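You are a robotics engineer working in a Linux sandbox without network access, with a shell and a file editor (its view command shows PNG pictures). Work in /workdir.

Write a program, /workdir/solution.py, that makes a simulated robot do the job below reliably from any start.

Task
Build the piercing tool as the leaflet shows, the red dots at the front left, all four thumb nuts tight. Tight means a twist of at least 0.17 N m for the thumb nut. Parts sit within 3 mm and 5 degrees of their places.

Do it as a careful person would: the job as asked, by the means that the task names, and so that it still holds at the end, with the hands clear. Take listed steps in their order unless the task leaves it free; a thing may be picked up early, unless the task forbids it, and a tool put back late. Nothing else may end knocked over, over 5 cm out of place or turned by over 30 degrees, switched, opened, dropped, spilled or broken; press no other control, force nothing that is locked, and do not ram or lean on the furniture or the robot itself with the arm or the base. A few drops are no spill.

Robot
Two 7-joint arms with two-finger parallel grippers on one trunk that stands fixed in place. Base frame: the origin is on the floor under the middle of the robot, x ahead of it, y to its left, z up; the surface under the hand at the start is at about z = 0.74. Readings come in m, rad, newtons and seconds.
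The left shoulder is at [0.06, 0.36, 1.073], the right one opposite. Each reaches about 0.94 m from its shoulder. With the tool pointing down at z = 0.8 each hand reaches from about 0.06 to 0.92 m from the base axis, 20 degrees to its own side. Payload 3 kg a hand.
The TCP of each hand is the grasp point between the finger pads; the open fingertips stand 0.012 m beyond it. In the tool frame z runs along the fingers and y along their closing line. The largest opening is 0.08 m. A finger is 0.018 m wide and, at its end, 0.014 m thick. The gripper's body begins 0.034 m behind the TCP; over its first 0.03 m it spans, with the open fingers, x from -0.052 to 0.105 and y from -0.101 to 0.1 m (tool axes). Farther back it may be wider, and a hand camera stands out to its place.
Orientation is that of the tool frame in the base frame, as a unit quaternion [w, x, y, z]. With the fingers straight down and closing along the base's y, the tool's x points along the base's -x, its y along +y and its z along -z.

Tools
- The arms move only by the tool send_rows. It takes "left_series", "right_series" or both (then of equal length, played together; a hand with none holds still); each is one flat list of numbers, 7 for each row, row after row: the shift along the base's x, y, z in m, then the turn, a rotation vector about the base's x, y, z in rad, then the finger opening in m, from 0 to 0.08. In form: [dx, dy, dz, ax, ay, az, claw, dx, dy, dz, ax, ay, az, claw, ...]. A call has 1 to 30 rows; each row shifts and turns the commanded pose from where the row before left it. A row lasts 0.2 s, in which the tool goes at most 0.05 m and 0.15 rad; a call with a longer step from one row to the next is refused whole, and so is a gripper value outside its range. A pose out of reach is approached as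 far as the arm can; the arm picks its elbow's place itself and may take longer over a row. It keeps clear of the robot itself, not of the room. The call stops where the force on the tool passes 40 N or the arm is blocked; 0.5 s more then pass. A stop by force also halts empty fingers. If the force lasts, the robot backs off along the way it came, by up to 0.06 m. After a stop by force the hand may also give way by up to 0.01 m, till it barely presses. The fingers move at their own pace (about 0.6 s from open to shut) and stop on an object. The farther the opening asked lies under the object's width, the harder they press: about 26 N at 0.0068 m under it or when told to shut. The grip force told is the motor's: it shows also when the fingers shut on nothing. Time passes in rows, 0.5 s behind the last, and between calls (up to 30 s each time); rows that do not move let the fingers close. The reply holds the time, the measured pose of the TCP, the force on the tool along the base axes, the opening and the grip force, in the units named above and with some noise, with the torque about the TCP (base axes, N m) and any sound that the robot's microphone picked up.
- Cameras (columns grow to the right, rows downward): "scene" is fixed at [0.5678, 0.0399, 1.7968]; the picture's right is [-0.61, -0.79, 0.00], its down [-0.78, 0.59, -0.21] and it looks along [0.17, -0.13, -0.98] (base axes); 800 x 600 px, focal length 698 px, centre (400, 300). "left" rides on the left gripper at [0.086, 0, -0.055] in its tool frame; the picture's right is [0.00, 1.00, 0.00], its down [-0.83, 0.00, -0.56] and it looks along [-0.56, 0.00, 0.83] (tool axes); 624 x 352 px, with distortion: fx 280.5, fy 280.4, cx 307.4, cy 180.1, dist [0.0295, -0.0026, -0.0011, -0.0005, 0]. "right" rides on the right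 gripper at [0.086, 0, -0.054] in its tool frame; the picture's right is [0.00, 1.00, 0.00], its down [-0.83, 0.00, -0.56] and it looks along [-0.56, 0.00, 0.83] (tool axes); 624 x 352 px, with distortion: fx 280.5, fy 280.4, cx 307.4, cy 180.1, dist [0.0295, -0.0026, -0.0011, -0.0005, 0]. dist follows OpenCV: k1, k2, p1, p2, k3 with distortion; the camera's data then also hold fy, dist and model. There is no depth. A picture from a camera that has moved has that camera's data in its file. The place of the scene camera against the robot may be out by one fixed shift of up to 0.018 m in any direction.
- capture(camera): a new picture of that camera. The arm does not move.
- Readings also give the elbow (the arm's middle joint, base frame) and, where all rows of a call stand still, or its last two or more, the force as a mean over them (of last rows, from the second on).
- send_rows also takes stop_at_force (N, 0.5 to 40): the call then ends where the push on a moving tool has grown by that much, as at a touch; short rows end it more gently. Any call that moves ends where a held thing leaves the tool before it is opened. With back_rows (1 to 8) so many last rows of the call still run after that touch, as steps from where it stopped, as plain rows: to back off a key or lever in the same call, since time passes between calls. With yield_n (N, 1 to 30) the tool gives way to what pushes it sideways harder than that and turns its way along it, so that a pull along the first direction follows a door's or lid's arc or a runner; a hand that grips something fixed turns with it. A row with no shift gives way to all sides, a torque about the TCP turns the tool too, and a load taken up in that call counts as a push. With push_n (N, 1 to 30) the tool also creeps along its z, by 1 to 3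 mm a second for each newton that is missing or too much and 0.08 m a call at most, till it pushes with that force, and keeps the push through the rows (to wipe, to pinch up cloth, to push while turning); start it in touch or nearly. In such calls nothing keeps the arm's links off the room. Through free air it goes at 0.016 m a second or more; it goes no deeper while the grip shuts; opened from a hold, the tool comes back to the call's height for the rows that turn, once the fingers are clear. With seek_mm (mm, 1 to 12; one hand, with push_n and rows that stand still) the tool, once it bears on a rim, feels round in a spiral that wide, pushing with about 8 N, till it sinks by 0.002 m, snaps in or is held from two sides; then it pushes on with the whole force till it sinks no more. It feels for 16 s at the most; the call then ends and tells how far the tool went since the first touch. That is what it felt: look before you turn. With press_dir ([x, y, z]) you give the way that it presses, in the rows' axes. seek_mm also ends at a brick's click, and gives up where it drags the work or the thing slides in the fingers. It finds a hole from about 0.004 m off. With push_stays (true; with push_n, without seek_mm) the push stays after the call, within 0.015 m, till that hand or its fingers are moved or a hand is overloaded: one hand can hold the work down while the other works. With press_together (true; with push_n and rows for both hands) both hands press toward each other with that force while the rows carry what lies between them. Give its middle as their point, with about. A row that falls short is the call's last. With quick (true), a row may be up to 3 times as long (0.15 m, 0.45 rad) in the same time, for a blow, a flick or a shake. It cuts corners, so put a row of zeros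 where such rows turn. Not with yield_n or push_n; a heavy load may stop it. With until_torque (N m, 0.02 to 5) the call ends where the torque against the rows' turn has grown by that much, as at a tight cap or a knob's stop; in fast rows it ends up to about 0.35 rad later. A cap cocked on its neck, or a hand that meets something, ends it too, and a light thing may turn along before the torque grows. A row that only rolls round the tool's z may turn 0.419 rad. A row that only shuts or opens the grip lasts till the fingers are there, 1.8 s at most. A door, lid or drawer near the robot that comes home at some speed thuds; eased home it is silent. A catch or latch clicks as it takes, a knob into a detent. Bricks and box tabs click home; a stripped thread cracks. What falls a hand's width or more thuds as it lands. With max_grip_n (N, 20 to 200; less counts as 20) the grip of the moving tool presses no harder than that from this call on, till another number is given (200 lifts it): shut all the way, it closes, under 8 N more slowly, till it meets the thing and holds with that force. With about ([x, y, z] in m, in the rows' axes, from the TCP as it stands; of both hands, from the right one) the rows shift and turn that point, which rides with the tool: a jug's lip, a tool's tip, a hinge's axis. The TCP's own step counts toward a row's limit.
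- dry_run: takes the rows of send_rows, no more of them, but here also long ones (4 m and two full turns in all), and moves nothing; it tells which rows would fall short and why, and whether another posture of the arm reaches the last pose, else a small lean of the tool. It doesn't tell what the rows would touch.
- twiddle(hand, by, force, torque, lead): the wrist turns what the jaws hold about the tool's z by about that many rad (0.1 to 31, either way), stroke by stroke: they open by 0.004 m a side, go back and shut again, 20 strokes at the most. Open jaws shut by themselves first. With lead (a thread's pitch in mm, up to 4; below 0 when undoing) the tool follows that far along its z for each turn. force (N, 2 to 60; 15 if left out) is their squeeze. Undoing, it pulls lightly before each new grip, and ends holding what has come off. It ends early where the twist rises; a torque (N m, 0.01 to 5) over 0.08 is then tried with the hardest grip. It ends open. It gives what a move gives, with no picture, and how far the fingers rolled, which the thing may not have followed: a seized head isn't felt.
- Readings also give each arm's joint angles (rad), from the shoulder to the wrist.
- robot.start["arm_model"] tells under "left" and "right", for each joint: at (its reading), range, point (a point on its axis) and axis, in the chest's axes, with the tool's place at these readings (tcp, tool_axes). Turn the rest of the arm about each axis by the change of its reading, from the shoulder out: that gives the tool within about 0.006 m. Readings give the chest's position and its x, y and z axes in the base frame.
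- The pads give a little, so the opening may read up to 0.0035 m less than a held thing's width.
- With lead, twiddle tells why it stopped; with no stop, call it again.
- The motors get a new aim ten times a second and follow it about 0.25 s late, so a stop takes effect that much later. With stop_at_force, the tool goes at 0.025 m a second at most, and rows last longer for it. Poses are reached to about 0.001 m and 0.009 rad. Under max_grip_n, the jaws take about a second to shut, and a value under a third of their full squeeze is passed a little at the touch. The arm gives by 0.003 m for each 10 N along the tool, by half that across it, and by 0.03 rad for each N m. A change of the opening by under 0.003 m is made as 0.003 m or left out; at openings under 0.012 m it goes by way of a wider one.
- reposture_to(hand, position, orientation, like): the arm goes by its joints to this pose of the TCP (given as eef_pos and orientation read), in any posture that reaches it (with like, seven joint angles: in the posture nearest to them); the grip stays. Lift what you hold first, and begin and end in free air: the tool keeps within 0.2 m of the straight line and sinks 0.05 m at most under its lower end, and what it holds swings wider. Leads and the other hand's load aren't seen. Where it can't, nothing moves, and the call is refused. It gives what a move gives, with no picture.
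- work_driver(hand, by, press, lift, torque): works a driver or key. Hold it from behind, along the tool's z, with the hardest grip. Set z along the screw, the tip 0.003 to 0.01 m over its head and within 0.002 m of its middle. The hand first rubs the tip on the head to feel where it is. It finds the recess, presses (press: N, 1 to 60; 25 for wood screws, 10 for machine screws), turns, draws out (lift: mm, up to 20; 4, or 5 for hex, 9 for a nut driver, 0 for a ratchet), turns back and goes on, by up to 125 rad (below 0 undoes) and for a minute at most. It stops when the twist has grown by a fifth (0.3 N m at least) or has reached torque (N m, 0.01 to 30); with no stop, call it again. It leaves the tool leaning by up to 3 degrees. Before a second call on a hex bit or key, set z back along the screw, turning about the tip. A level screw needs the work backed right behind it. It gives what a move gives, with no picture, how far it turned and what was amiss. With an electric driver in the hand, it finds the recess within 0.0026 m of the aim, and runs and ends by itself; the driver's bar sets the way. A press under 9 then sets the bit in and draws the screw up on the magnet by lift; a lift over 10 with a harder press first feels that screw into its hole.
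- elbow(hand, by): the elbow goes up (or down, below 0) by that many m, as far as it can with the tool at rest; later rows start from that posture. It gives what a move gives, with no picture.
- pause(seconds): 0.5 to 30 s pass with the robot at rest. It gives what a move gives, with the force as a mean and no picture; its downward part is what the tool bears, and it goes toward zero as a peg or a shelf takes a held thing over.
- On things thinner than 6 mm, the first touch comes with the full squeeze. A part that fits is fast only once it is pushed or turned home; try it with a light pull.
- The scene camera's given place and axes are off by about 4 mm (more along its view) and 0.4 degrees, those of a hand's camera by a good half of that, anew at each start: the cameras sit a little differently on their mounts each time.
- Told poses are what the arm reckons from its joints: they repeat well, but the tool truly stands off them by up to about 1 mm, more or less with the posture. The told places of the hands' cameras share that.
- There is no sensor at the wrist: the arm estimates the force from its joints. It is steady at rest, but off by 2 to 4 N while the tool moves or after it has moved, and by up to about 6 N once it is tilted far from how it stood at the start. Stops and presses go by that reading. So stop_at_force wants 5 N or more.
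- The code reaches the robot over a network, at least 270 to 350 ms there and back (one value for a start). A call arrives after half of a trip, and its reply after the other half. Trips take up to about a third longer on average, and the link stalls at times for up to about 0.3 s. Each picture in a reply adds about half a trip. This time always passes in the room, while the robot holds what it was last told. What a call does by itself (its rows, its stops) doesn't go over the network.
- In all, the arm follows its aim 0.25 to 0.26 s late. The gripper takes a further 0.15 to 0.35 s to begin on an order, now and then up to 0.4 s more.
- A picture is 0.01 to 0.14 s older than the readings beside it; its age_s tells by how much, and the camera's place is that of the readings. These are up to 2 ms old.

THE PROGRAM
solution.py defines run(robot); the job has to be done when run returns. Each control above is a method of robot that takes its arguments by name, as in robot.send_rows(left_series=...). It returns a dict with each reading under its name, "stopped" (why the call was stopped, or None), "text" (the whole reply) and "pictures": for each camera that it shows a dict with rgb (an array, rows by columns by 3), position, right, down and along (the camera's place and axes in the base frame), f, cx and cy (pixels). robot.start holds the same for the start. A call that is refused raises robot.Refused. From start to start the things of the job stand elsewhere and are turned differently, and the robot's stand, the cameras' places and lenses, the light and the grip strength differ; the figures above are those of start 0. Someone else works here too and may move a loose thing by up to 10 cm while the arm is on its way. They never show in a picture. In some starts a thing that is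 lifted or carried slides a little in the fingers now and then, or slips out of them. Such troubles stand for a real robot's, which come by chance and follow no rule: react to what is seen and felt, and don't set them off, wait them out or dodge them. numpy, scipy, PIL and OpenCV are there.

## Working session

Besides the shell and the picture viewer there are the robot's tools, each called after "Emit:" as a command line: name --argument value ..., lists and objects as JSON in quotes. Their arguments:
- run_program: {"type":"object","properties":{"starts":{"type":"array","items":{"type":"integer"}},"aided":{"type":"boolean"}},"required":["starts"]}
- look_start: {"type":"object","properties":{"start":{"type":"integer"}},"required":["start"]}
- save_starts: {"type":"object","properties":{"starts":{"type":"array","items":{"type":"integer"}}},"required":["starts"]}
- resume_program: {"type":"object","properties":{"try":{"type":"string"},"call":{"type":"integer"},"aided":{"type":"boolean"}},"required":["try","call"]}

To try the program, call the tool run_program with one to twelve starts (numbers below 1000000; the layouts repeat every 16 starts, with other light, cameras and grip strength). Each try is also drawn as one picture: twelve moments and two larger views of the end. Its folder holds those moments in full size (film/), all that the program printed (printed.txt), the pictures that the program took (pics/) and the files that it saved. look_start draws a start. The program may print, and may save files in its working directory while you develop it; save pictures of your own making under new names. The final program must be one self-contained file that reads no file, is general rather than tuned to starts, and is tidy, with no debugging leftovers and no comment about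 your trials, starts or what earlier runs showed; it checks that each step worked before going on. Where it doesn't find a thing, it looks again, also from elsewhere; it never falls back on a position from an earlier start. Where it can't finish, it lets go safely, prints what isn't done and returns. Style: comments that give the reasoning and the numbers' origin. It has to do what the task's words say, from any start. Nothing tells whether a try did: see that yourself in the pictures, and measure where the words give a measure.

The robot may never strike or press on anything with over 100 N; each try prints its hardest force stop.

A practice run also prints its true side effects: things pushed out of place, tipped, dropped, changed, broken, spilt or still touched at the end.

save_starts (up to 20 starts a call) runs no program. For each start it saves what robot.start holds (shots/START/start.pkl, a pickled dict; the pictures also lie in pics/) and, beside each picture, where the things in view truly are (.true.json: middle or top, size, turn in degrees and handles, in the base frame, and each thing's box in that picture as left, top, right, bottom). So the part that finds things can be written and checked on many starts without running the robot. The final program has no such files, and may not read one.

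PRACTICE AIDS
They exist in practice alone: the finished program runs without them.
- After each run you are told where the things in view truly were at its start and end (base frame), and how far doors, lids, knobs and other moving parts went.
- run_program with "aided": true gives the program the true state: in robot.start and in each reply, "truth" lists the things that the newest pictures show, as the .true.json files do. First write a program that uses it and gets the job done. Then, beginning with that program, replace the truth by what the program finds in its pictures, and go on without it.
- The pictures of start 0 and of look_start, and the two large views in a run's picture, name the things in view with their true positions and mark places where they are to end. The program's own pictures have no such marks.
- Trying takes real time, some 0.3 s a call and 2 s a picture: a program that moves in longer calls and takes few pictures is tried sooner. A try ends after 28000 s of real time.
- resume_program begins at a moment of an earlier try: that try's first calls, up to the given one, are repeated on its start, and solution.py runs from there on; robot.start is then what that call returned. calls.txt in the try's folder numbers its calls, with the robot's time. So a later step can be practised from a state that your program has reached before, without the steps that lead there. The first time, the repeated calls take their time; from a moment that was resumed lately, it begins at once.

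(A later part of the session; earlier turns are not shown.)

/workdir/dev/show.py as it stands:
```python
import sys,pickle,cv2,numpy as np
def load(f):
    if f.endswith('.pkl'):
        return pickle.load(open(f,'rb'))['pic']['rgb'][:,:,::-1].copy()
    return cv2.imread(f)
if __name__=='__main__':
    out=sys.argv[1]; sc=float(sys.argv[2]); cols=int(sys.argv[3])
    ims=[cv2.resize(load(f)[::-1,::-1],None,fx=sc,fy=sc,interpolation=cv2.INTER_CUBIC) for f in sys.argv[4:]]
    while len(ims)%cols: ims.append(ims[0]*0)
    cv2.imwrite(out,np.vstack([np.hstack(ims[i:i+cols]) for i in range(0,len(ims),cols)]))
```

Emit:
run_program --starts '[0]'

```text
start 0: the program ran to its end; ended at 257 s after 198 calls; force stops 0; side effects: none; picture: runs/004_start0/film.png
truly, at the start (base frame, m): bolster middle [0.793, -0.109, 0.796], turned -82.0 degrees; die plate middle [0.901, -0.27, 0.747], turned -92.0 degrees; small die button middle [0.678, 0.186, 0.751], turned -86.0 degrees; small punch middle [0.881, 0.172, 0.773], turned -118.0 degrees; medium die button middle [0.754, 0.067, 0.751], turned -124.0 degrees; medium punch middle [0.857, 0.128, 0.773], turned -118.0 degrees; large die button middle [0.782, 0.107, 0.751], turned -69.0 degrees; large punch middle [0.904, 0.216, 0.773], turned -118.0 degrees; spacer middle [0.608, -0.054, 0.746], turned -90.0 degrees; spacer middle [0.679, 0.127, 0.746], turned -55.0 degrees; stripper plate middle [0.75, -0.371, 0.745], turned -88.0 degrees; die spring middle [0.624, 0.12, 0.77], turned -118.0 degrees; die spring middle [0.719, 0.175, 0.77], turned -81.0 degrees; punch holder middle [0.767, -0.509, 0.761], turned -16.0 degrees; backing plate middle [0.654, -0.356, 0.75], turned -126.0 degrees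; thumb nut middle [0.703, -0.031, 0.747], turned -60.0 degrees
truly, at the end (base frame, m): bolster middle [0.793, -0.109, 0.796], turned -82.0 degrees; die plate middle [0.901, -0.27, 0.747], turned -92.0 degrees; small die button middle [0.678, 0.186, 0.751], turned -86.0 degrees; small punch middle [0.881, 0.172, 0.773], turned -118.0 degrees; medium die button middle [0.754, 0.067, 0.751], turned -124.0 degrees; medium punch middle [0.857, 0.128, 0.773], turned -118.0 degrees; large die button middle [0.782, 0.107, 0.751], turned -69.0 degrees; large punch middle [0.904, 0.216, 0.773], turned -118.0 degrees; spacer middle [0.608, -0.054, 0.746], turned -90.0 degrees; spacer middle [0.679, 0.127, 0.746], turned -55.0 degrees; stripper plate middle [0.75, -0.371, 0.745], turned -88.0 degrees; die spring middle [0.624, 0.12, 0.77], turned -118.0 degrees; die spring middle [0.719, 0.175, 0.77], turned -81.0 degrees; punch holder middle [0.767, -0.509, 0.761], turned -16.0 degrees; backing plate middle [0.654, -0.356, 0.75], turned -126.0 degrees; thumb nut middle [0.703, -0.031, 0.747], turned -60.0 degrees

move right [ 0.6416 -0.347   0.8487] err [-1.1 -0.3  1.4] [ 1. -3.  2.] None [1.0, -0.9, 0.7] 0.0799
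move right [ 0.5852 -0.306   0.83  ] err [-1.6 -0.9  2. ] [7. 2. 1.] None [0.9, -1.0, -0.3] 0.0799
move right [ 0.6384 -0.3775  0.8652] err [-1.8 -1.   0.9] [-3. -4.  4.] None [1.1, 0.0, 1.0] 0.0799
move right [ 0.6081 -0.4192  0.8371] err [-1.2 -2.   1.3] [-2.  3. -1.] None [-0.3, -1.4, 0.1] 0.0799
move right [ 0.72 -0.3   0.95] err [-1.5 -1.2  0.6] [-2.  6.  0.] None [0.8, 1.1, -0.5] 0.0799
move right [ 0.7388 -0.1166  0.9415] err [-0.9 -1.   0.7] [2. 2. 0.] None [1.6, -0.8, 1.2] 0.0799
move right [ 0.706  -0.1212  0.8888] err [-1.7 -1.   1.2] [-1. -0.  4.] None [0.4, -0.7, 0.4] 0.0799
move right [ 0.6836 -0.1244  0.8627] err [-1.  -2.8  0.5] [-2.  2.  0.] None [0.7, 0.1, 0.4] 0.0799
move right [ 0.7494 -0.1845  0.9368] err [-2.4 -1.3  1.4] [-5. -2.  1.] None [0.2, -0.7, -0.6] 0.0799
move right [ 0.8022 -0.1744  0.958 ] err [-2.2 -2.3  0.5] [-2.  1.  2.] None [0.4, -1.7, -0.7] 0.0799
move right [ 0.7885 -0.1096  0.9705] err [  3.5 -36.8  -6.6] [ 170. -125.  845.] None [0.6, -1.0, 0.4] 0.0799
move right [ 0.7467 -0.0702  0.9498] err [-0.3 -1.1 -0.4] [ 1. -3.  0.] None [1.9, -0.1, 0.7] 0.0799
move right [ 0.7838 -0.0436  0.958 ] err [-0.8  0.2  0.2] [ 2. -1.  3.] None [-0.8, -0.6, 0.2] 0.0799
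move right [ 0.75 -0.25  0.95] err [-0.4 -1.  -0.2] [ 6. -2.  4.] None [1.3, -1.2, 1.0] 0.0799
move right [ 0.8383 -0.27    0.8445] err [-0.8 -1.3 -0.4] [-0. -1.  2.] None [-0.1, -1.5, -0.7] 0.0799
move right [ 0.8347 -0.27    0.8179] err [ 4.2 -0.8 12.4] [ 30.  -1. -14.] None [12.9, -1.9, 16.3] 0.0799
move right [ 0.8398 -0.2347  0.8386] err [ -5.3  -0.5 -12.3] [-20.  11.  18.] None [1.0, -1.6, -0.1] 0.0799
move right [ 0.822  -0.2839  0.8897] err [-0.5  1.   0.2] [ 0. -2.  6.] None [0.9, -1.1, 0.9] 0.0799
move right [ 0.7  -0.25  0.95] err [0.7 1.3 0.3] [-2.  2. 10.] None [0.9, -0.2, -0.3] 0.0799
move right [ 0.63 -0.07  0.9 ] err [1.4 1.  0.6] [-6.  0.  8.] None [1.0, -1.1, -0.3] 0.0799
move right [ 0.6316 -0.07    0.8189] err [0.4 1.4 0.5] [-4.  2. 10.] None [0.4, -2.5, -0.1] 0.0799
move right [ 0.665  -0.07    0.8189] err [0.8 2.2 2.2] [5. 0. 3.] None [0.3, -0.1, 2.6] 0.0799
move right [ 0.5731 -0.07    0.8144] err [0.8 1.3 0.5] [-2. -0.  8.] None [1.1, -1.5, 0.1] 0.0799
move right [ 0.6308 -0.0687  0.8189] err [ 0.6  0.5 -0.2] [1. 5. 7.] None [0.6, -1.6, 0.7] 0.0799
move right [ 0.6015 -0.1193  0.8144] err [1.3 1.5 0.7] [-1. -5.  2.] None [0.5, 0.8, 0.1] 0.0799
```

```bash
cd /workdir; head -105 runs/004_start0/printed.txt | cut -c1-110 | sed 's/move right//; s/None.*//' ; R=runs/004_start0; python3 dev/show.py v/a.png 1.5 2 $R/{bol2,bol5,holder3,holder2,back2,nut2}.pkl
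```

```text
move left [0.5  0.4  1.05] err [-0.8  0.1 -0.1] [-2. -2. -2.] 
 [ 0.7  -0.1   0.93] err [0.3 0.3 0.3] [-2.  2. -2.] 
0.02
 [ 0.7  -0.1   0.93] err [-0.1  0.4 -0.2] [0. 0. 0.] 
 [ 0.7  -0.1   0.93] err [ 0.3 -0.4  0.3] [ 0.  0. -2.] 
 [ 0.7  -0.1   0.93] err [-0.2  0.4 -0.4] [0. 0. 0.] 
 [ 0.7  -0.1   0.93] err [-0.1  0.2  0.9] [ 0.  0. -2.] 
 [ 0.7  -0.1   0.93] err [-0.6  0.8 -0.2] [0. 2. 0.] 
 [ 0.7  -0.1   0.93] err [-0.4 -0.4  0.4] [ 0.  2. -2.] 
 [ 0.7  -0.1   0.93] err [-0.3  0.5 -0.1] [2. 0. 0.] 
 [ 0.7  -0.1   0.93] err [ 0.4  0.4 -0.2] [ 0.  0. -2.] 
0.005
 [ 0.7  -0.1   0.93] err [0.3 0.3 0.3] [0. 0. 0.] 
 [ 0.7  -0.1   0.93] err [-0.3  0.5  0. ] [0. 0. 0.] 
 [ 0.7  -0.1   0.93] err [-0.1  1.   0.3] [ 0.  0. -2.] 
 [ 0.7  -0.1   0.93] err [0.2 0.8 0. ] [ 0.  0. -2.] 
 [ 0.7  -0.1   0.93] err [0.3 0.6 0.8] [ 0.  0. -2.] 
 [ 0.7  -0.1   0.93] err [0.2 0.7 0.3] [0. 0. 0.] 
 [ 0.7  -0.1   0.93] err [0.1 0.7 0.3] [ 0.  0. -2.] 
 [ 0.7  -0.1   0.93] err [-0.1  0.   0.1] [ 0.  0. -2.] 
0.002
 [ 0.7  -0.1   0.93] err [-0.1  0.7  0.1] [0. 0. 0.] 
 [ 0.7  -0.1   0.93] err [0.1 0.6 0.4] [0. 0. 0.] 
 [ 0.7  -0.1   0.93] err [-0.2  0.7  0.1] [ 0.  0. -2.] 
 [ 0.7  -0.1   0.93] err [0.4 0.2 0.3] [0. 0. 0.] 
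 [ 0.7  -0.1   0.93] err [-0.2  0.6  0.3] [0. 0. 0.] 
 [ 0.7  -0.1   0.93] err [ 0.2  0.4 -0.5] [ 0.  0. -2.] 
 [ 0.7  -0.1   0.93] err [0.6 0.  0. ] [ 0.  0. -2.] 
 [ 0.7  -0.1   0.93] err [ 0.   0.4 -0.5] [0. 0. 0.] 
0.001
 [ 0.7  -0.1   0.93] err [0.1 0.  0.5] [ 0.  0. -2.] 
 [ 0.7  -0.1   0.93] err [0.1 0.  0.5] [ 0.  0. -2.] 
 [ 0.7  -0.1   0.93] err [ 0.4 -0.1  0.6] [ 0.  0. -2.] 
 [ 0.7  -0.1   0.93] err [-0.4  0.6  0.2] [0. 0. 0.] 
 [ 0.7  -0.1   0.93] err [-0.4  0.6  0.1] [ 0.  0. -2.] 
 [ 0.7  -0.1   0.93] err [0.3 0.  0.1] [ 0.  0. -2.] 
 [ 0.7  -0.1   0.93] err [-0.4  0.6  0.7] [ 0.  0. -2.] 
 [ 0.7  -0.1   0.93] err [-0.5  0.6  0.6] [ 0.  0. -2.] 
slow descents
 [ 0.7   -0.1    0.946] err [-0.6  0.1 -0.7] [ 0.  0. -2.] 
 [ 0.7   -0.1    0.942] err [-0.1  0.4 -0.4] [ 0.  0. -2.] 
 [ 0.7   -0.1    0.938] err [-0.1  0.4 -0.2] [ 0.  0. -2.] 
 [ 0.7   -0.1    0.934] err [0.4 0.4 0.1] [ 0.  0. -2.] 
 [ 0.7  -0.1   0.93] err [ 0.1  0.2 -0.3] [ 0.  0. -2.] 
 [ 0.7   -0.1    0.946] err [ 0.2  0.  -0.4] [ 0.  0. -2.] 
 [ 0.7   -0.1    0.942] err [ 0.3  0.1 -0. ] [ 0.  0. -2.] 
 [ 0.7   -0.1    0.938] err [-0.3  0.9 -0.4] [0. 0. 0.] 
 [ 0.7   -0.1    0.934] err [-0.1  0.7 -0.2] [ 0.  0. -2.] 
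 [ 0.7  -0.1   0.93] err [-0.1  0.7 -0.5] [0. 0. 0.] 
 [ 0.7   -0.1    0.946] err [ 0.   0.6 -0.4] [ 0.  0. -2.] 
 [ 0.7   -0.1    0.942] err [ 0.   0.8 -0.3] [ 0.  0. -2.] 
 [ 0.7   -0.1    0.938] err [ 0.4  0.6 -0. ] [ 0.  0. -2.] 
 [ 0.7   -0.1    0.934] err [ 0.4  0.4 -0.4] [ 0.  0. -2.] 
 [ 0.7  -0.1   0.93] err [ 0.2  0.5 -0.1] [ 0.  0. -2.] 
 [ 0.7   -0.1    0.946] err [ 0.6  0.3 -0.1] [ 0.  0. -2.] 
 [ 0.7   -0.1    0.942] err [ 0.7  0.3 -0.1] [ 0.  0. -2.] 
 [ 0.7   -0.1    0.938] err [0.7 0.2 0.2] [0. 0. 0.] 
 [ 0.7   -0.1    0.934] err [ 0.6  0.3 -0.2] [ 0.  0. -2.] 
 [ 0.7  -0.1   0.93] err [0.3 0.3 0.4] [ 0.  0. -2.] 
ramp
 [ 0.7  -0.1   0.93] err [0.3 0.3 0.5] [ 0.  0. -2.] 
[0.304, 0.583, 0.099, 1.607, -0.066, 0.956, 0.426]
 [ 0.7    -0.0998  0.93  ] err [0.3 0.1 0.5] [ 0.  0. -2.] 
[0.304, 0.583, 0.099, 1.607, -0.066, 0.956, 0.426]
 [ 0.7    -0.0996  0.93  ] err [ 0.3 -0.1  0.5] [ 0.  0. -2.] 
[0.304, 0.583, 0.099, 1.607, -0.066, 0.956, 0.426]
 [ 0.7    -0.0994  0.93  ] err [ 0.3 -0.3  0.5] [0. 0. 0.] 
[0.304, 0.583, 0.099, 1.607, -0.066, 0.956, 0.426]
 [ 0.7    -0.0992  0.93  ] err [ 0.3 -0.5  0.5] [ 0.  0. -2.] 
[0.304, 0.583, 0.099, 1.607, -0.066, 0.956, 0.426]
 [ 0.7   -0.099  0.93 ] err [ 0.4 -0.2  0.3] [0. 0. 0.] 
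[0.305, 0.583, 0.099, 1.606, -0.066, 0.956, 0.428]
 [ 0.7    -0.0988  0.93  ] err [0.3 0.1 0.1] [ 0.  0. -2.] 
[0.305, 0.583, 0.099, 1.606, -0.066, 0.956, 0.428]
 [ 0.7    -0.0986  0.93  ] err [ 0.3 -0.2  0.1] [ 0.  0. -2.] 
[0.305, 0.583, 0.099, 1.606, -0.066, 0.956, 0.428]
 [ 0.7    -0.0984  0.93  ] err [0.1 0.9 0.3] [0. 0. 0.] 
[0.307, 0.585, 0.099, 1.604, -0.066, 0.956, 0.429]
 [ 0.7    -0.0982  0.93  ] err [0.2 0.6 0.3] [0. 0. 0.] 
[0.307, 0.585, 0.099, 1.604, -0.066, 0.956, 0.429]
 [ 0.7   -0.098  0.93 ] err [0.2 0.4 0.3] [ 0.  0. -2.] 
[0.307, 0.585, 0.099, 1.604, -0.066, 0.956, 0.429]
 [ 0.7    -0.0978  0.93  ] err [0.2 0.2 0.3] [0. 0. 0.] 
[0.307, 0.585, 0.099, 1.604, -0.066, 0.956, 0.429]
 [ 0.7    -0.0976  0.93  ] err [0.2 0.  0.3] [ 0.  0. -2.] 
[0.307, 0.585, 0.099, 1.604, -0.066, 0.956, 0.429]
 [ 0.7    -0.0974  0.93  ] err [ 0.1 -0.2  0.3] [0. 0. 0.] 
[0.307, 0.585, 0.099, 1.604, -0.066, 0.956, 0.429]
 [ 0.7    -0.0972  0.93  ] err [ 0.8  0.5 -0.2] [0. 0. 0.] 
[0.307, 0.588, 0.099, 1.599, -0.066, 0.958, 0.429]
 [ 0.7   -0.097  0.93 ] err [0.9 0.3 0. ] [ 0.  0. -2.] 
[0.307, 0.586, 0.099, 1.599, -0.066, 0.958, 0.429]
 [ 0.7    -0.0968  0.93  ] err [0.  0.9 0.4] [0. 0. 0.] 
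[0.309, 0.585, 0.099, 1.602, -0.068, 0.958, 0.431]
 [ 0.7    -0.0966  0.93  ] err [0.  0.6 0.3] [0. 0. 0.] 
[0.309, 0.586, 0.099, 1.602, -0.066, 0.958, 0.431]
 [ 0.7    -0.0964  0.93  ] err [0.  0.4 0.3] [0. 0. 0.] 
[0.309, 0.586, 0.099, 1.602, -0.066, 0.958, 0.431]
 [ 0.7    -0.0962  0.93  ] err [0.  0.2 0.3] [0. 0. 0.] 
[0.309, 0.586, 0.099, 1.602, -0.066, 0.958, 0.431]
 [ 0.7234 -0.371   0.8602] err [-0.1  0.2 -0.2] [4. 0. 0.] 
 [ 0.7367 -0.394   0.8602] err [0.  0.  0.1] [-3.  1.  4.] 
 [ 0.7591 -0.396   0.8602] err [ 0.5 -0.3 -0.5] [-1. -2.  4.] 
 [ 0.766  -0.3432  0.8587] err [ 0.7 -0.2 -0.3] [-4. -1. -3.] 
 [ 0.7821 -0.371   0.8587] err [-9.4 16.6 -0.5] [ -1.  -2. 632.] 
```

View /workdir/v/a.png

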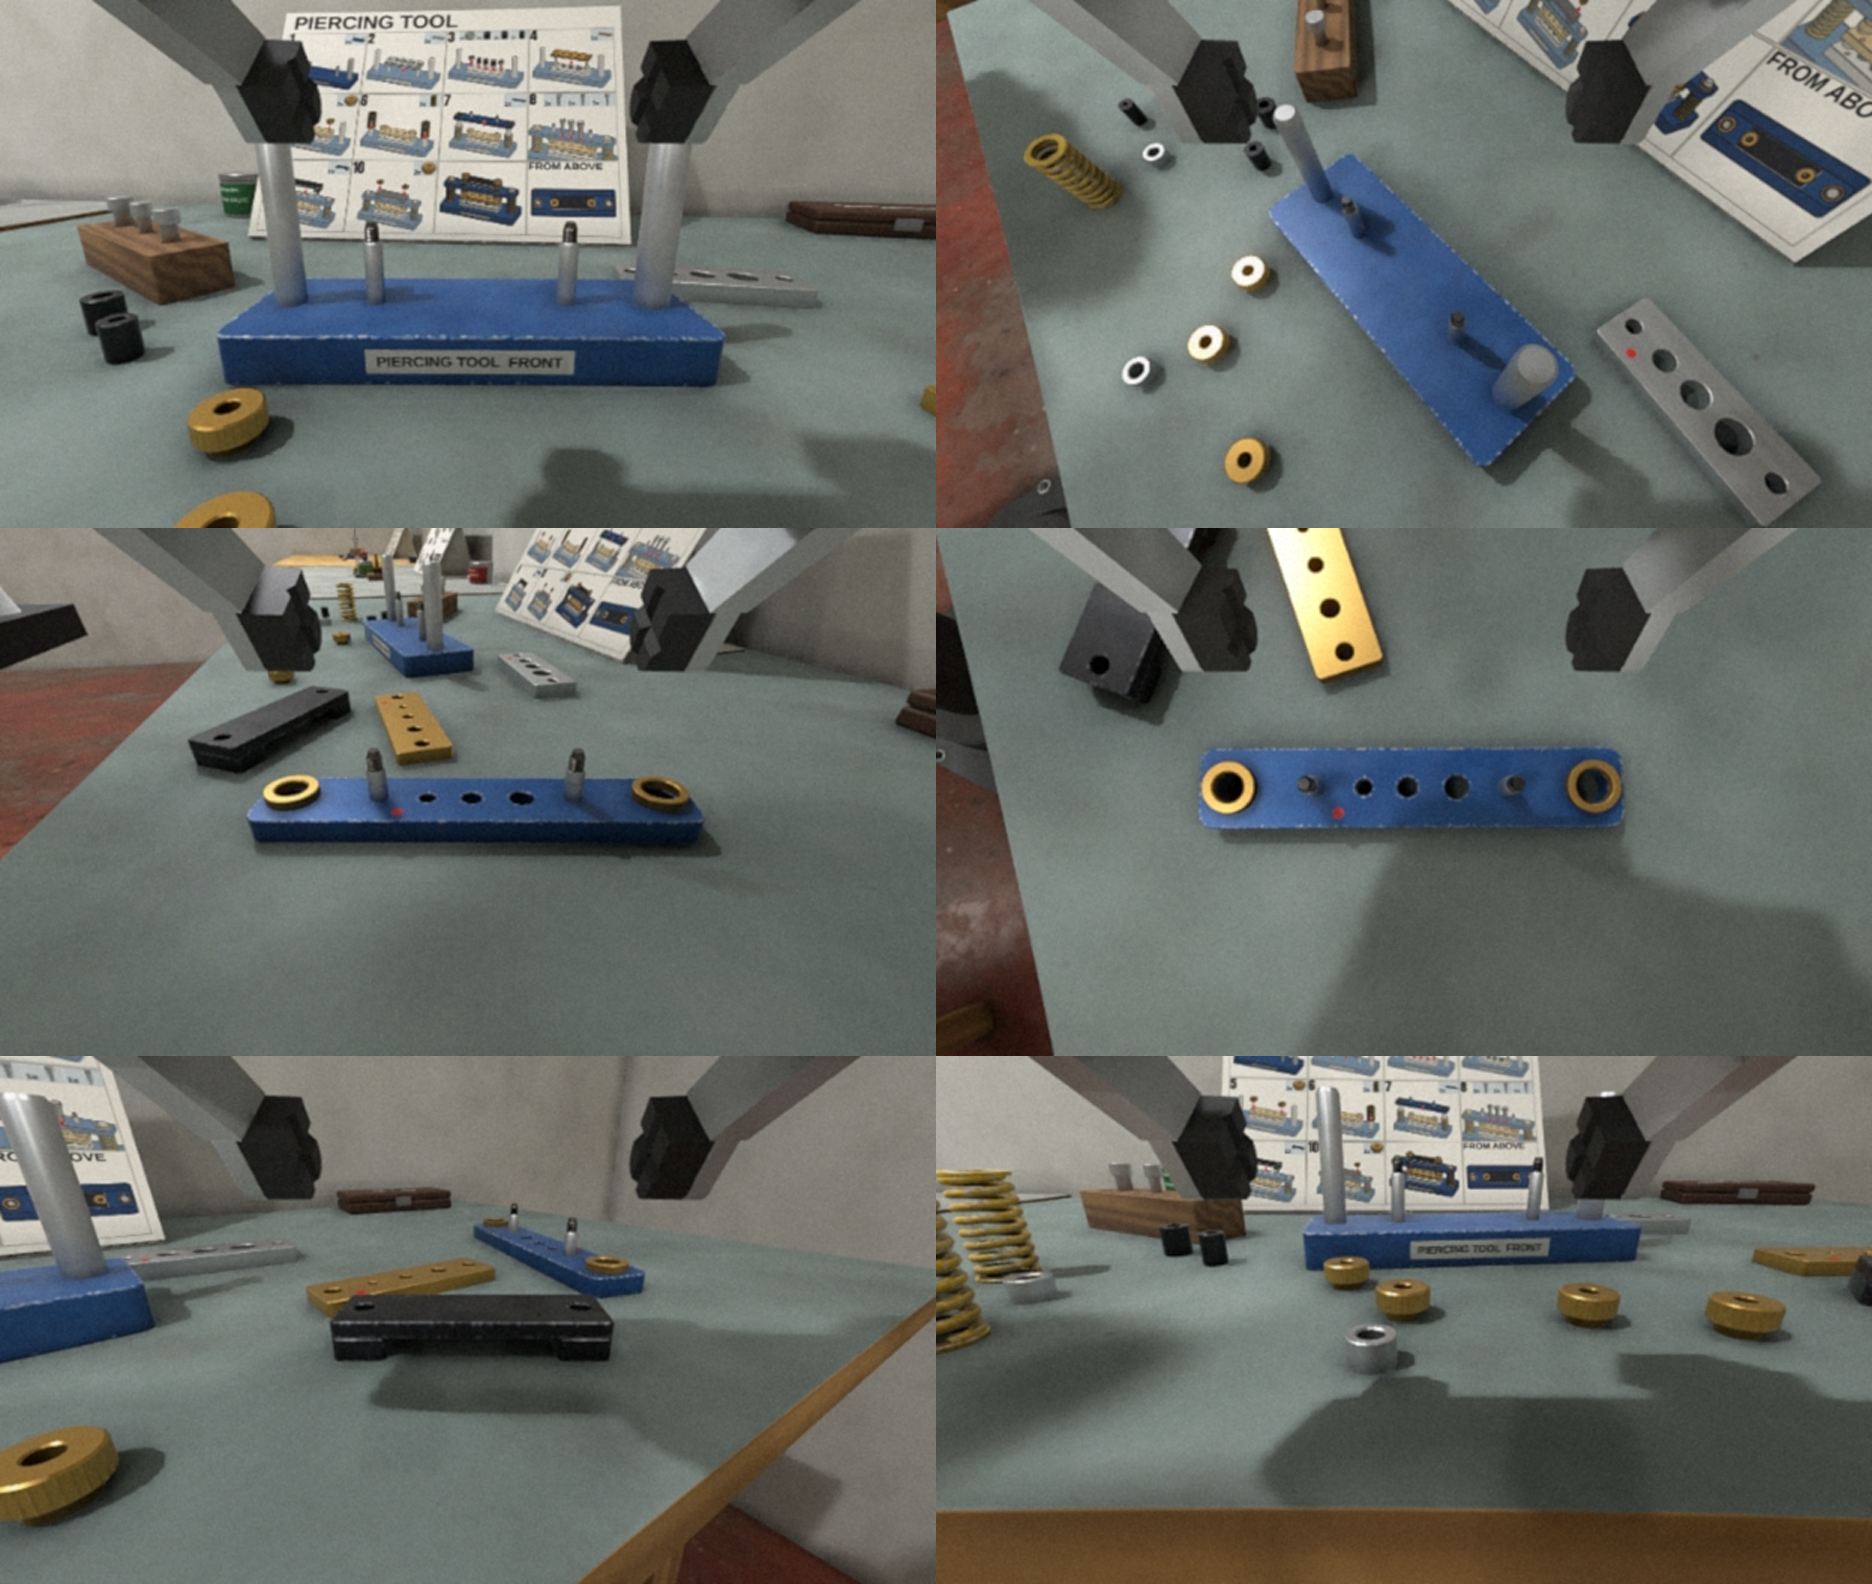

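```bash
cd /workdir; cat > dev/vis.py <<'EOF'
import numpy as np, cv2, pickle
from scipy.spatial.transform import Rotation as Rot
from scipy.optimize import least_squares
def Rz(a): return Rot.from_rotvec([0,0,a]).as_matrix()
class View:
    def __init__(s,pic):
        s.rgb=pic['rgb']; s.p0=np.array(pic['position'],float)
        R=np.stack([pic['right'],pic['down'],pic['along']],1).astype(float)
        u,_,vt=np.linalg.svd(R); s.R0=u@vt
        s.fx=pic['f']; s.fy=pic.get('fy',pic['f']); s.cx=pic['cx']; s.cy=pic['cy']; s.dist=np.array(pic.get('dist',[0]*5),float)
        s.img=cv2.GaussianBlur(np.sqrt(s.rgb.astype(np.float32)/255),(0,0),0.6)
        s.set(np.zeros(6))
    def set(s,c):
        s.p=s.p0+s.R0@c[:3]; s.R=s.R0@Rot.from_rotvec(c[3:6]).as_matrix(); s.k=np.zeros(3) if len(c)<9 else c[6:9]
    def project(s,P):
        q=(P-s.p)@s.R; x=q[...,0]/q[...,2]; y=q[...,1]/q[...,2]
        k1,k2,p1,p2,k3=s.dist; r2=x*x+y*y; g=1+r2*(k1+r2*(k2+r2*k3))
        xd=x*g+2*p1*x*y+p2*(r2+2*x*x); yd=y*g+p1*(r2+2*y*y)+2*p2*x*y
        return np.stack([s.fx*(1+s.k[0])*xd+s.cx+s.k[1],s.fy*(1+s.k[0])*yd+s.cy+s.k[2]],-1)
    def rect(s,c,z,yaw,size,res):
        xs=np.arange(-size[0]/2,size[0]/2,res); ys=np.arange(size[1]/2,-size[1]/2,-res)
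        X,Y=np.meshgrid(xs,ys); P=np.stack([X,Y,X*0],-1)@Rz(yaw).T+[c[0],c[1],z]
        uv=s.project(P).astype(np.float32)
        return cv2.remap(s.rgb,uv[...,0],uv[...,1],cv2.INTER_CUBIC)
    def edges(s,P,T,reach):
        uv=s.project(P); t=s.project(P+T*1e-4)-uv; t/=np.linalg.norm(t,axis=1,keepdims=True)+1e-12
        n=np.stack([t[:,1],-t[:,0]],1)
        o=np.arange(-reach-1,reach+1.01,0.25)
        prof=0
        for a in(-1,0,1):
            g=(uv[:,None]+n[:,None]*o[None,:,None]+a*t[:,None]).astype(np.float32)
            prof=prof+cv2.remap(s.img,g[...,0],g[...,1],cv2.INTER_CUBIC)/3
        d=np.linalg.norm(prof[:,4:]-prof[:,:-4],axis=2); oo=o[2:-2]
        i=np.argmax((d*np.exp(-0.5*(oo/(reach*1.0))**2))[:,1:-1],1)+1; k=np.arange(len(P))
        a,b,c=d[k,i-1],d[k,i],d[k,i+1]
        off=oo[i]+np.clip(0.125*(a-c)/np.minimum(a-2*b+c,-1e-9),-.5,.5)
        h,w=s.rgb.shape[:2]
        ok=(uv[:,0]>3)&(uv[:,0]<w-4)&(uv[:,1]>3)&(uv[:,1]<h-4)&(b>0.015)&(np.abs(off)<reach)
        return uv+n*off[:,None],n,ok,b
def load(f): return View(pickle.load(open(f,'rb'))['pic'])
def circle(x,y,z,r,n=32):
    a=np.arange(n)*2*np.pi/n
    return np.stack([x+r*np.cos(a),y+r*np.sin(a),z+0*a],1),np.stack([-np.sin(a),np.cos(a),0*a],1)
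def line(a,b,n):
    a=np.array(a,float);b=np.array(b,float)
    return a+(b-a)*np.linspace(0,1,n)[:,None],np.tile((b-a)/np.linalg.norm(b-a),(n,1))
def rect(L,W,z,m=0.004,n=30):
    return [line([-L/2+m,-W/2,z],[L/2-m,-W/2,z],n),line([L/2,-W/2+m,z],[L/2,W/2-m,z],n//3),line([L/2-m,W/2,z],[-L/2+m,W/2,z],n),line([-L/2,W/2-m,z],[-L/2,-W/2+m,z],n//3)]
def sil(x,y,z0,z1,r,eye,n=10):
    d=np.array([eye[0]-x,eye[1]-y]); D=np.linalg.norm(d); a=np.arctan2(d[1],d[0]); b=np.arccos(min(1,r/D))
    return [line([x+r*np.cos(a+s*b),y+r*np.sin(a+s*b),z0],[x+r*np.cos(a+s*b),y+r*np.sin(a+s*b),z1],n) for s in(1,-1)]
def cat(l): return np.vstack([a for a,b in l]),np.vstack([b for a,b in l])
def bundle(views,model,par,free,cal=None,freecal=False,reaches=(6,4,3,2,1.5,1.5)):
    par=dict(par); cal=np.zeros(9) if cal is None else cal.copy()
    def pts(v,p):
        R=Rz(p['yaw']); t=np.array([p['x'],p['y'],p['z']]); P,T=cat(model(p,R.T@(v.p-t)))
        return P@R.T+t,T@R.T
    for reach in reaches:
        M=[]
        for v in views:
            v.set(cal); M.append(v.edges(*pts(v,par),reach))
        def res(x):
            p={**par,**dict(zip(free,x))}; c=cal.copy()
            if freecal: c[:freecal]=x[len(free):]
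            r=[]
            for v,(q,n,ok,b) in zip(views,M):
                v.set(c); r.append((((v.project(pts(v,p)[0])-q)*n).sum(1))[ok])
            return np.concatenate(r)
        x0=np.r_[[par[k] for k in free],cal[:freecal] if freecal else []]
        s=least_squares(res,x0,loss='cauchy',f_scale=reach/4,x_scale='jac',max_nfev=15)
        par.update(zip(free,s.x))
        if freecal: cal[:freecal]=s.x[len(free):]
    for v in views: v.set(cal)
    print('rms',np.median(np.abs(s.fun)),'n',len(s.fun),{k:round(par[k]*(1000 if k!='yaw' else 57.296),2) for k in free},np.round(cal*1000,2))
    return par,cal,pts
def draw(v,P,sc=4,pad=12):
    uv=v.project(P); h,w=v.rgb.shape[:2]
    a=np.clip(uv.min(0)-pad,0,[w,h]).astype(int); b=np.clip(uv.max(0)+pad,0,[w,h]).astype(int)
    im=cv2.resize(v.rgb[a[1]:b[1],a[0]:b[0],::-1],None,fx=sc,fy=sc,interpolation=cv2.INTER_CUBIC)
    for q in uv: cv2.circle(im,tuple(np.round((q-a+0.5)*sc-0.5).astype(int)),1,(255,0,255),-1)
    return im[::-1,::-1]
def sheet(ims,fn,W=1500):
    rows=[];cur=[];w=0
    for im in ims:
        im=im[:,:W]
        if w+im.shape[1]>W and cur: rows.append(cur);cur=[];w=0
        cur.append(im);w+=im.shape[1]
    rows.append(cur)
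    out=[]
    for r in rows:
        H=max(i.shape[0] for i in r); o=np.zeros((H,W,3),np.uint8); x=0
        for i in r: o[:i.shape[0],x:x+i.shape[1]]=i; x+=i.shape[1]
        out.append(o)
    cv2.imwrite(fn,np.vstack(out))
EOF
cat > dev/g1.py <<'EOF'
from vis import *
R='../runs/004_start0/'
V=[load(R+f'strip{i}.pkl') for i in range(12)]
def m(p,eye): return [circle(p[f'h{i}'],0,0,p[f'd{i}']/2) for i in range(5)]+rect(p['L'],p['W'],0)
par=dict(x=.75,y=-.371,z=.75,yaw=np.radians(-88),L=.126,W=.04,h0=-.052,h1=-.026,h2=0,h3=.026,h4=.052,d0=.011,d1=.007,d2=.009,d3=.011,d4=.011)
par,cal,pts=bundle(V,m,par,['x','y','z','yaw'],freecal=6,reaches=(8,6,4,3))
for fc in (6,9):
    p2,c2,pts=bundle(V,m,par,list(par),cal,freecal=fc,reaches=(3,2,1.5,1.5))
    for v in V:
        bundle([v],m,p2,['x','y','yaw'],c2,reaches=(1.5,))
    np.save(f'cal{fc}.npy',c2)
sheet([draw(V[i],pts(V[i],p2)[0],3) for i in (0,1,3,6,9,11)],'../v/a.png')
EOF
cd dev; python3 g1.py | cut -c1-420 | sed 's/np.float64//g'
```

```text
rms 0.5974540773713042 n 2862 {'x': (750.54), 'y': (-370.73), 'z': (749.23), 'yaw': (-87.76)} [-0.71 -1.16 -4.65 -8.49  6.23  1.47  0.    0.    0.  ]
rms 0.24171998312975418 n 2870 {'x': (750.59), 'y': (-371.32), 'z': (749.3), 'yaw': (-87.48), 'L': (127.11), 'W': (40.2), 'h0': (-52.64), 'h1': (-26.41), 'h2': (-2.14), 'h3': (25.13), 'h4': (52.41), 'd0': (10.05), 'd1': (5.57), 'd2': (8.11), 'd3': (10.78), 'd4': np.floa
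rms 0.1828430211285195 n 240 {'x': (750.38), 'y': (-371.07), 'yaw': (-87.42)} [-0.   -0.94 -5.6  -7.81  2.56 -4.77  0.    0.    0.  ]
rms 0.12319794224165675 n 240 {'x': (750.7), 'y': (-371.35), 'yaw': (-87.63)} [-0.   -0.94 -5.6  -7.81  2.56 -4.77  0.    0.    0.  ]
rms 0.17861263807446662 n 240 {'x': (750.64), 'y': (-371.32), 'yaw': (-87.45)} [-0.   -0.94 -5.6  -7.81  2.56 -4.77  0.    0.    0.  ]
rms 0.1785877428954252 n 240 {'x': (750.53), 'y': (-371.41), 'yaw': (-87.48)} [-0.   -0.94 -5.6  -7.81  2.56 -4.77  0.    0.    0.  ]
rms 0.14122014334095007 n 240 {'x': (750.51), 'y': (-371.33), 'yaw': (-87.54)} [-0.   -0.94 -5.6  -7.81  2.56 -4.77  0.    0.    0.  ]
rms 0.16250172077301592 n 240 {'x': (750.33), 'y': (-371.13), 'yaw': (-87.43)} [-0.   -0.94 -5.6  -7.81  2.56 -4.77  0.    0.    0.  ]
rms 0.1753686741542459 n 240 {'x': (750.55), 'y': (-371.23), 'yaw': (-87.55)} [-0.   -0.94 -5.6  -7.81  2.56 -4.77  0.    0.    0.  ]
rms 0.21544031723566576 n 240 {'x': (750.77), 'y': (-371.4), 'yaw': (-87.55)} [-0.   -0.94 -5.6  -7.81  2.56 -4.77  0.    0.    0.  ]
rms 0.216323826569275 n 230 {'x': (750.22), 'y': (-371.87), 'yaw': (-87.54)} [-0.   -0.94 -5.6  -7.81  2.56 -4.77  0.    0.    0.  ]
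rms 0.26051068818042034 n 240 {'x': (750.66), 'y': (-371.24), 'yaw': (-87.56)} [-0.   -0.94 -5.6  -7.81  2.56 -4.77  0.    0.    0.  ]
rms 0.24591657353080393 n 240 {'x': (750.72), 'y': (-371.32), 'yaw': (-87.36)} [-0.   -0.94 -5.6  -7.81  2.56 -4.77  0.    0.    0.  ]
rms 0.20184528349026168 n 240 {'x': (751.1), 'y': (-371.44), 'yaw': (-87.57)} [-0.   -0.94 -5.6  -7.81  2.56 -4.77  0.    0.    0.  ]
rms 0.23727489076620883 n 2865 {'x': (750.61), 'y': (-371.34), 'z': (749.37), 'yaw': (-87.46), 'L': (129.83), 'W': (41.08), 'h0': (-53.81), 'h1': (-27.04), 'h2': (-2.22), 'h3': (25.66), 'h4': (53.53), 'd0': (10.27), 'd1': (5.69), 'd2': (8.28), 'd3': (11.03), 'd4': np.fl
 -2.5410e+01 -1.4227e+02 -2.9395e+03]
rms 0.1823931891361318 n 240 {'x': (750.36), 'y': (-371.08), 'yaw': (-87.39)} [-8.0000e-02 -9.9000e-01 -4.8800e+00  2.4500e+00  2.4900e+00 -5.1400e+00
 -2.5410e+01 -1.4227e+02 -2.9395e+03]
rms 0.12671968251673738 n 240 {'x': (750.7), 'y': (-371.37), 'yaw': (-87.61)} [-8.0000e-02 -9.9000e-01 -4.8800e+00  2.4500e+00  2.4900e+00 -5.1400e+00
 -2.5410e+01 -1.4227e+02 -2.9395e+03]
rms 0.18834342833942214 n 240 {'x': (750.63), 'y': (-371.33), 'yaw': (-87.43)} [-8.0000e-02 -9.9000e-01 -4.8800e+00  2.4500e+00  2.4900e+00 -5.1400e+00
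 -2.5410e+01 -1.4227e+02 -2.9395e+03]
rms 0.1665813992657424 n 240 {'x': (750.53), 'y': (-371.48), 'yaw': (-87.46)} [-8.0000e-02 -9.9000e-01 -4.8800e+00  2.4500e+00  2.4900e+00 -5.1400e+00
 -2.5410e+01 -1.4227e+02 -2.9395e+03]
rms 0.15142022426277746 n 240 {'x': (750.59), 'y': (-371.33), 'yaw': (-87.52)} [-8.0000e-02 -9.9000e-01 -4.8800e+00  2.4500e+00  2.4900e+00 -5.1400e+00
 -2.5410e+01 -1.4227e+02 -2.9395e+03]
rms 0.16449268855431826 n 240 {'x': (750.34), 'y': (-371.18), 'yaw': (-87.39)} [-8.0000e-02 -9.9000e-01 -4.8800e+00  2.4500e+00  2.4900e+00 -5.1400e+00
 -2.5410e+01 -1.4227e+02 -2.9395e+03]
rms 0.17785271166784392 n 240 {'x': (750.6), 'y': (-371.26), 'yaw': (-87.5)} [-8.0000e-02 -9.9000e-01 -4.8800e+00  2.4500e+00  2.4900e+00 -5.1400e+00
 -2.5410e+01 -1.4227e+02 -2.9395e+03]
rms 0.18225648045599901 n 240 {'x': (750.78), 'y': (-371.35), 'yaw': (-87.54)} [-8.0000e-02 -9.9000e-01 -4.8800e+00  2.4500e+00  2.4900e+00 -5.1400e+00
 -2.5410e+01 -1.4227e+02 -2.9395e+03]
rms 0.21842472802638574 n 225 {'x': (750.26), 'y': (-371.95), 'yaw': (-87.52)} [-8.0000e-02 -9.9000e-01 -4.8800e+00  2.4500e+00  2.4900e+00 -5.1400e+00
 -2.5410e+01 -1.4227e+02 -2.9395e+03]
rms 0.26346343698176383 n 240 {'x': (750.56), 'y': (-371.3), 'yaw': (-87.5)} [-8.0000e-02 -9.9000e-01 -4.8800e+00  2.4500e+00  2.4900e+00 -5.1400e+00
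 -2.5410e+01 -1.4227e+02 -2.9395e+03]
rms 0.2321625090646331 n 240 {'x': (750.74), 'y': (-371.34), 'yaw': (-87.36)} [-8.0000e-02 -9.9000e-01 -4.8800e+00  2.4500e+00  2.4900e+00 -5.1400e+00
 -2.5410e+01 -1.4227e+02 -2.9395e+03]
rms 0.2044915820417615 n 240 {'x': (751.11), 'y': (-371.48), 'yaw': (-87.56)} [-8.0000e-02 -9.9000e-01 -4.8800e+00  2.4500e+00  2.4900e+00 -5.1400e+00
 -2.5410e+01 -1.4227e+02 -2.9395e+03]
```

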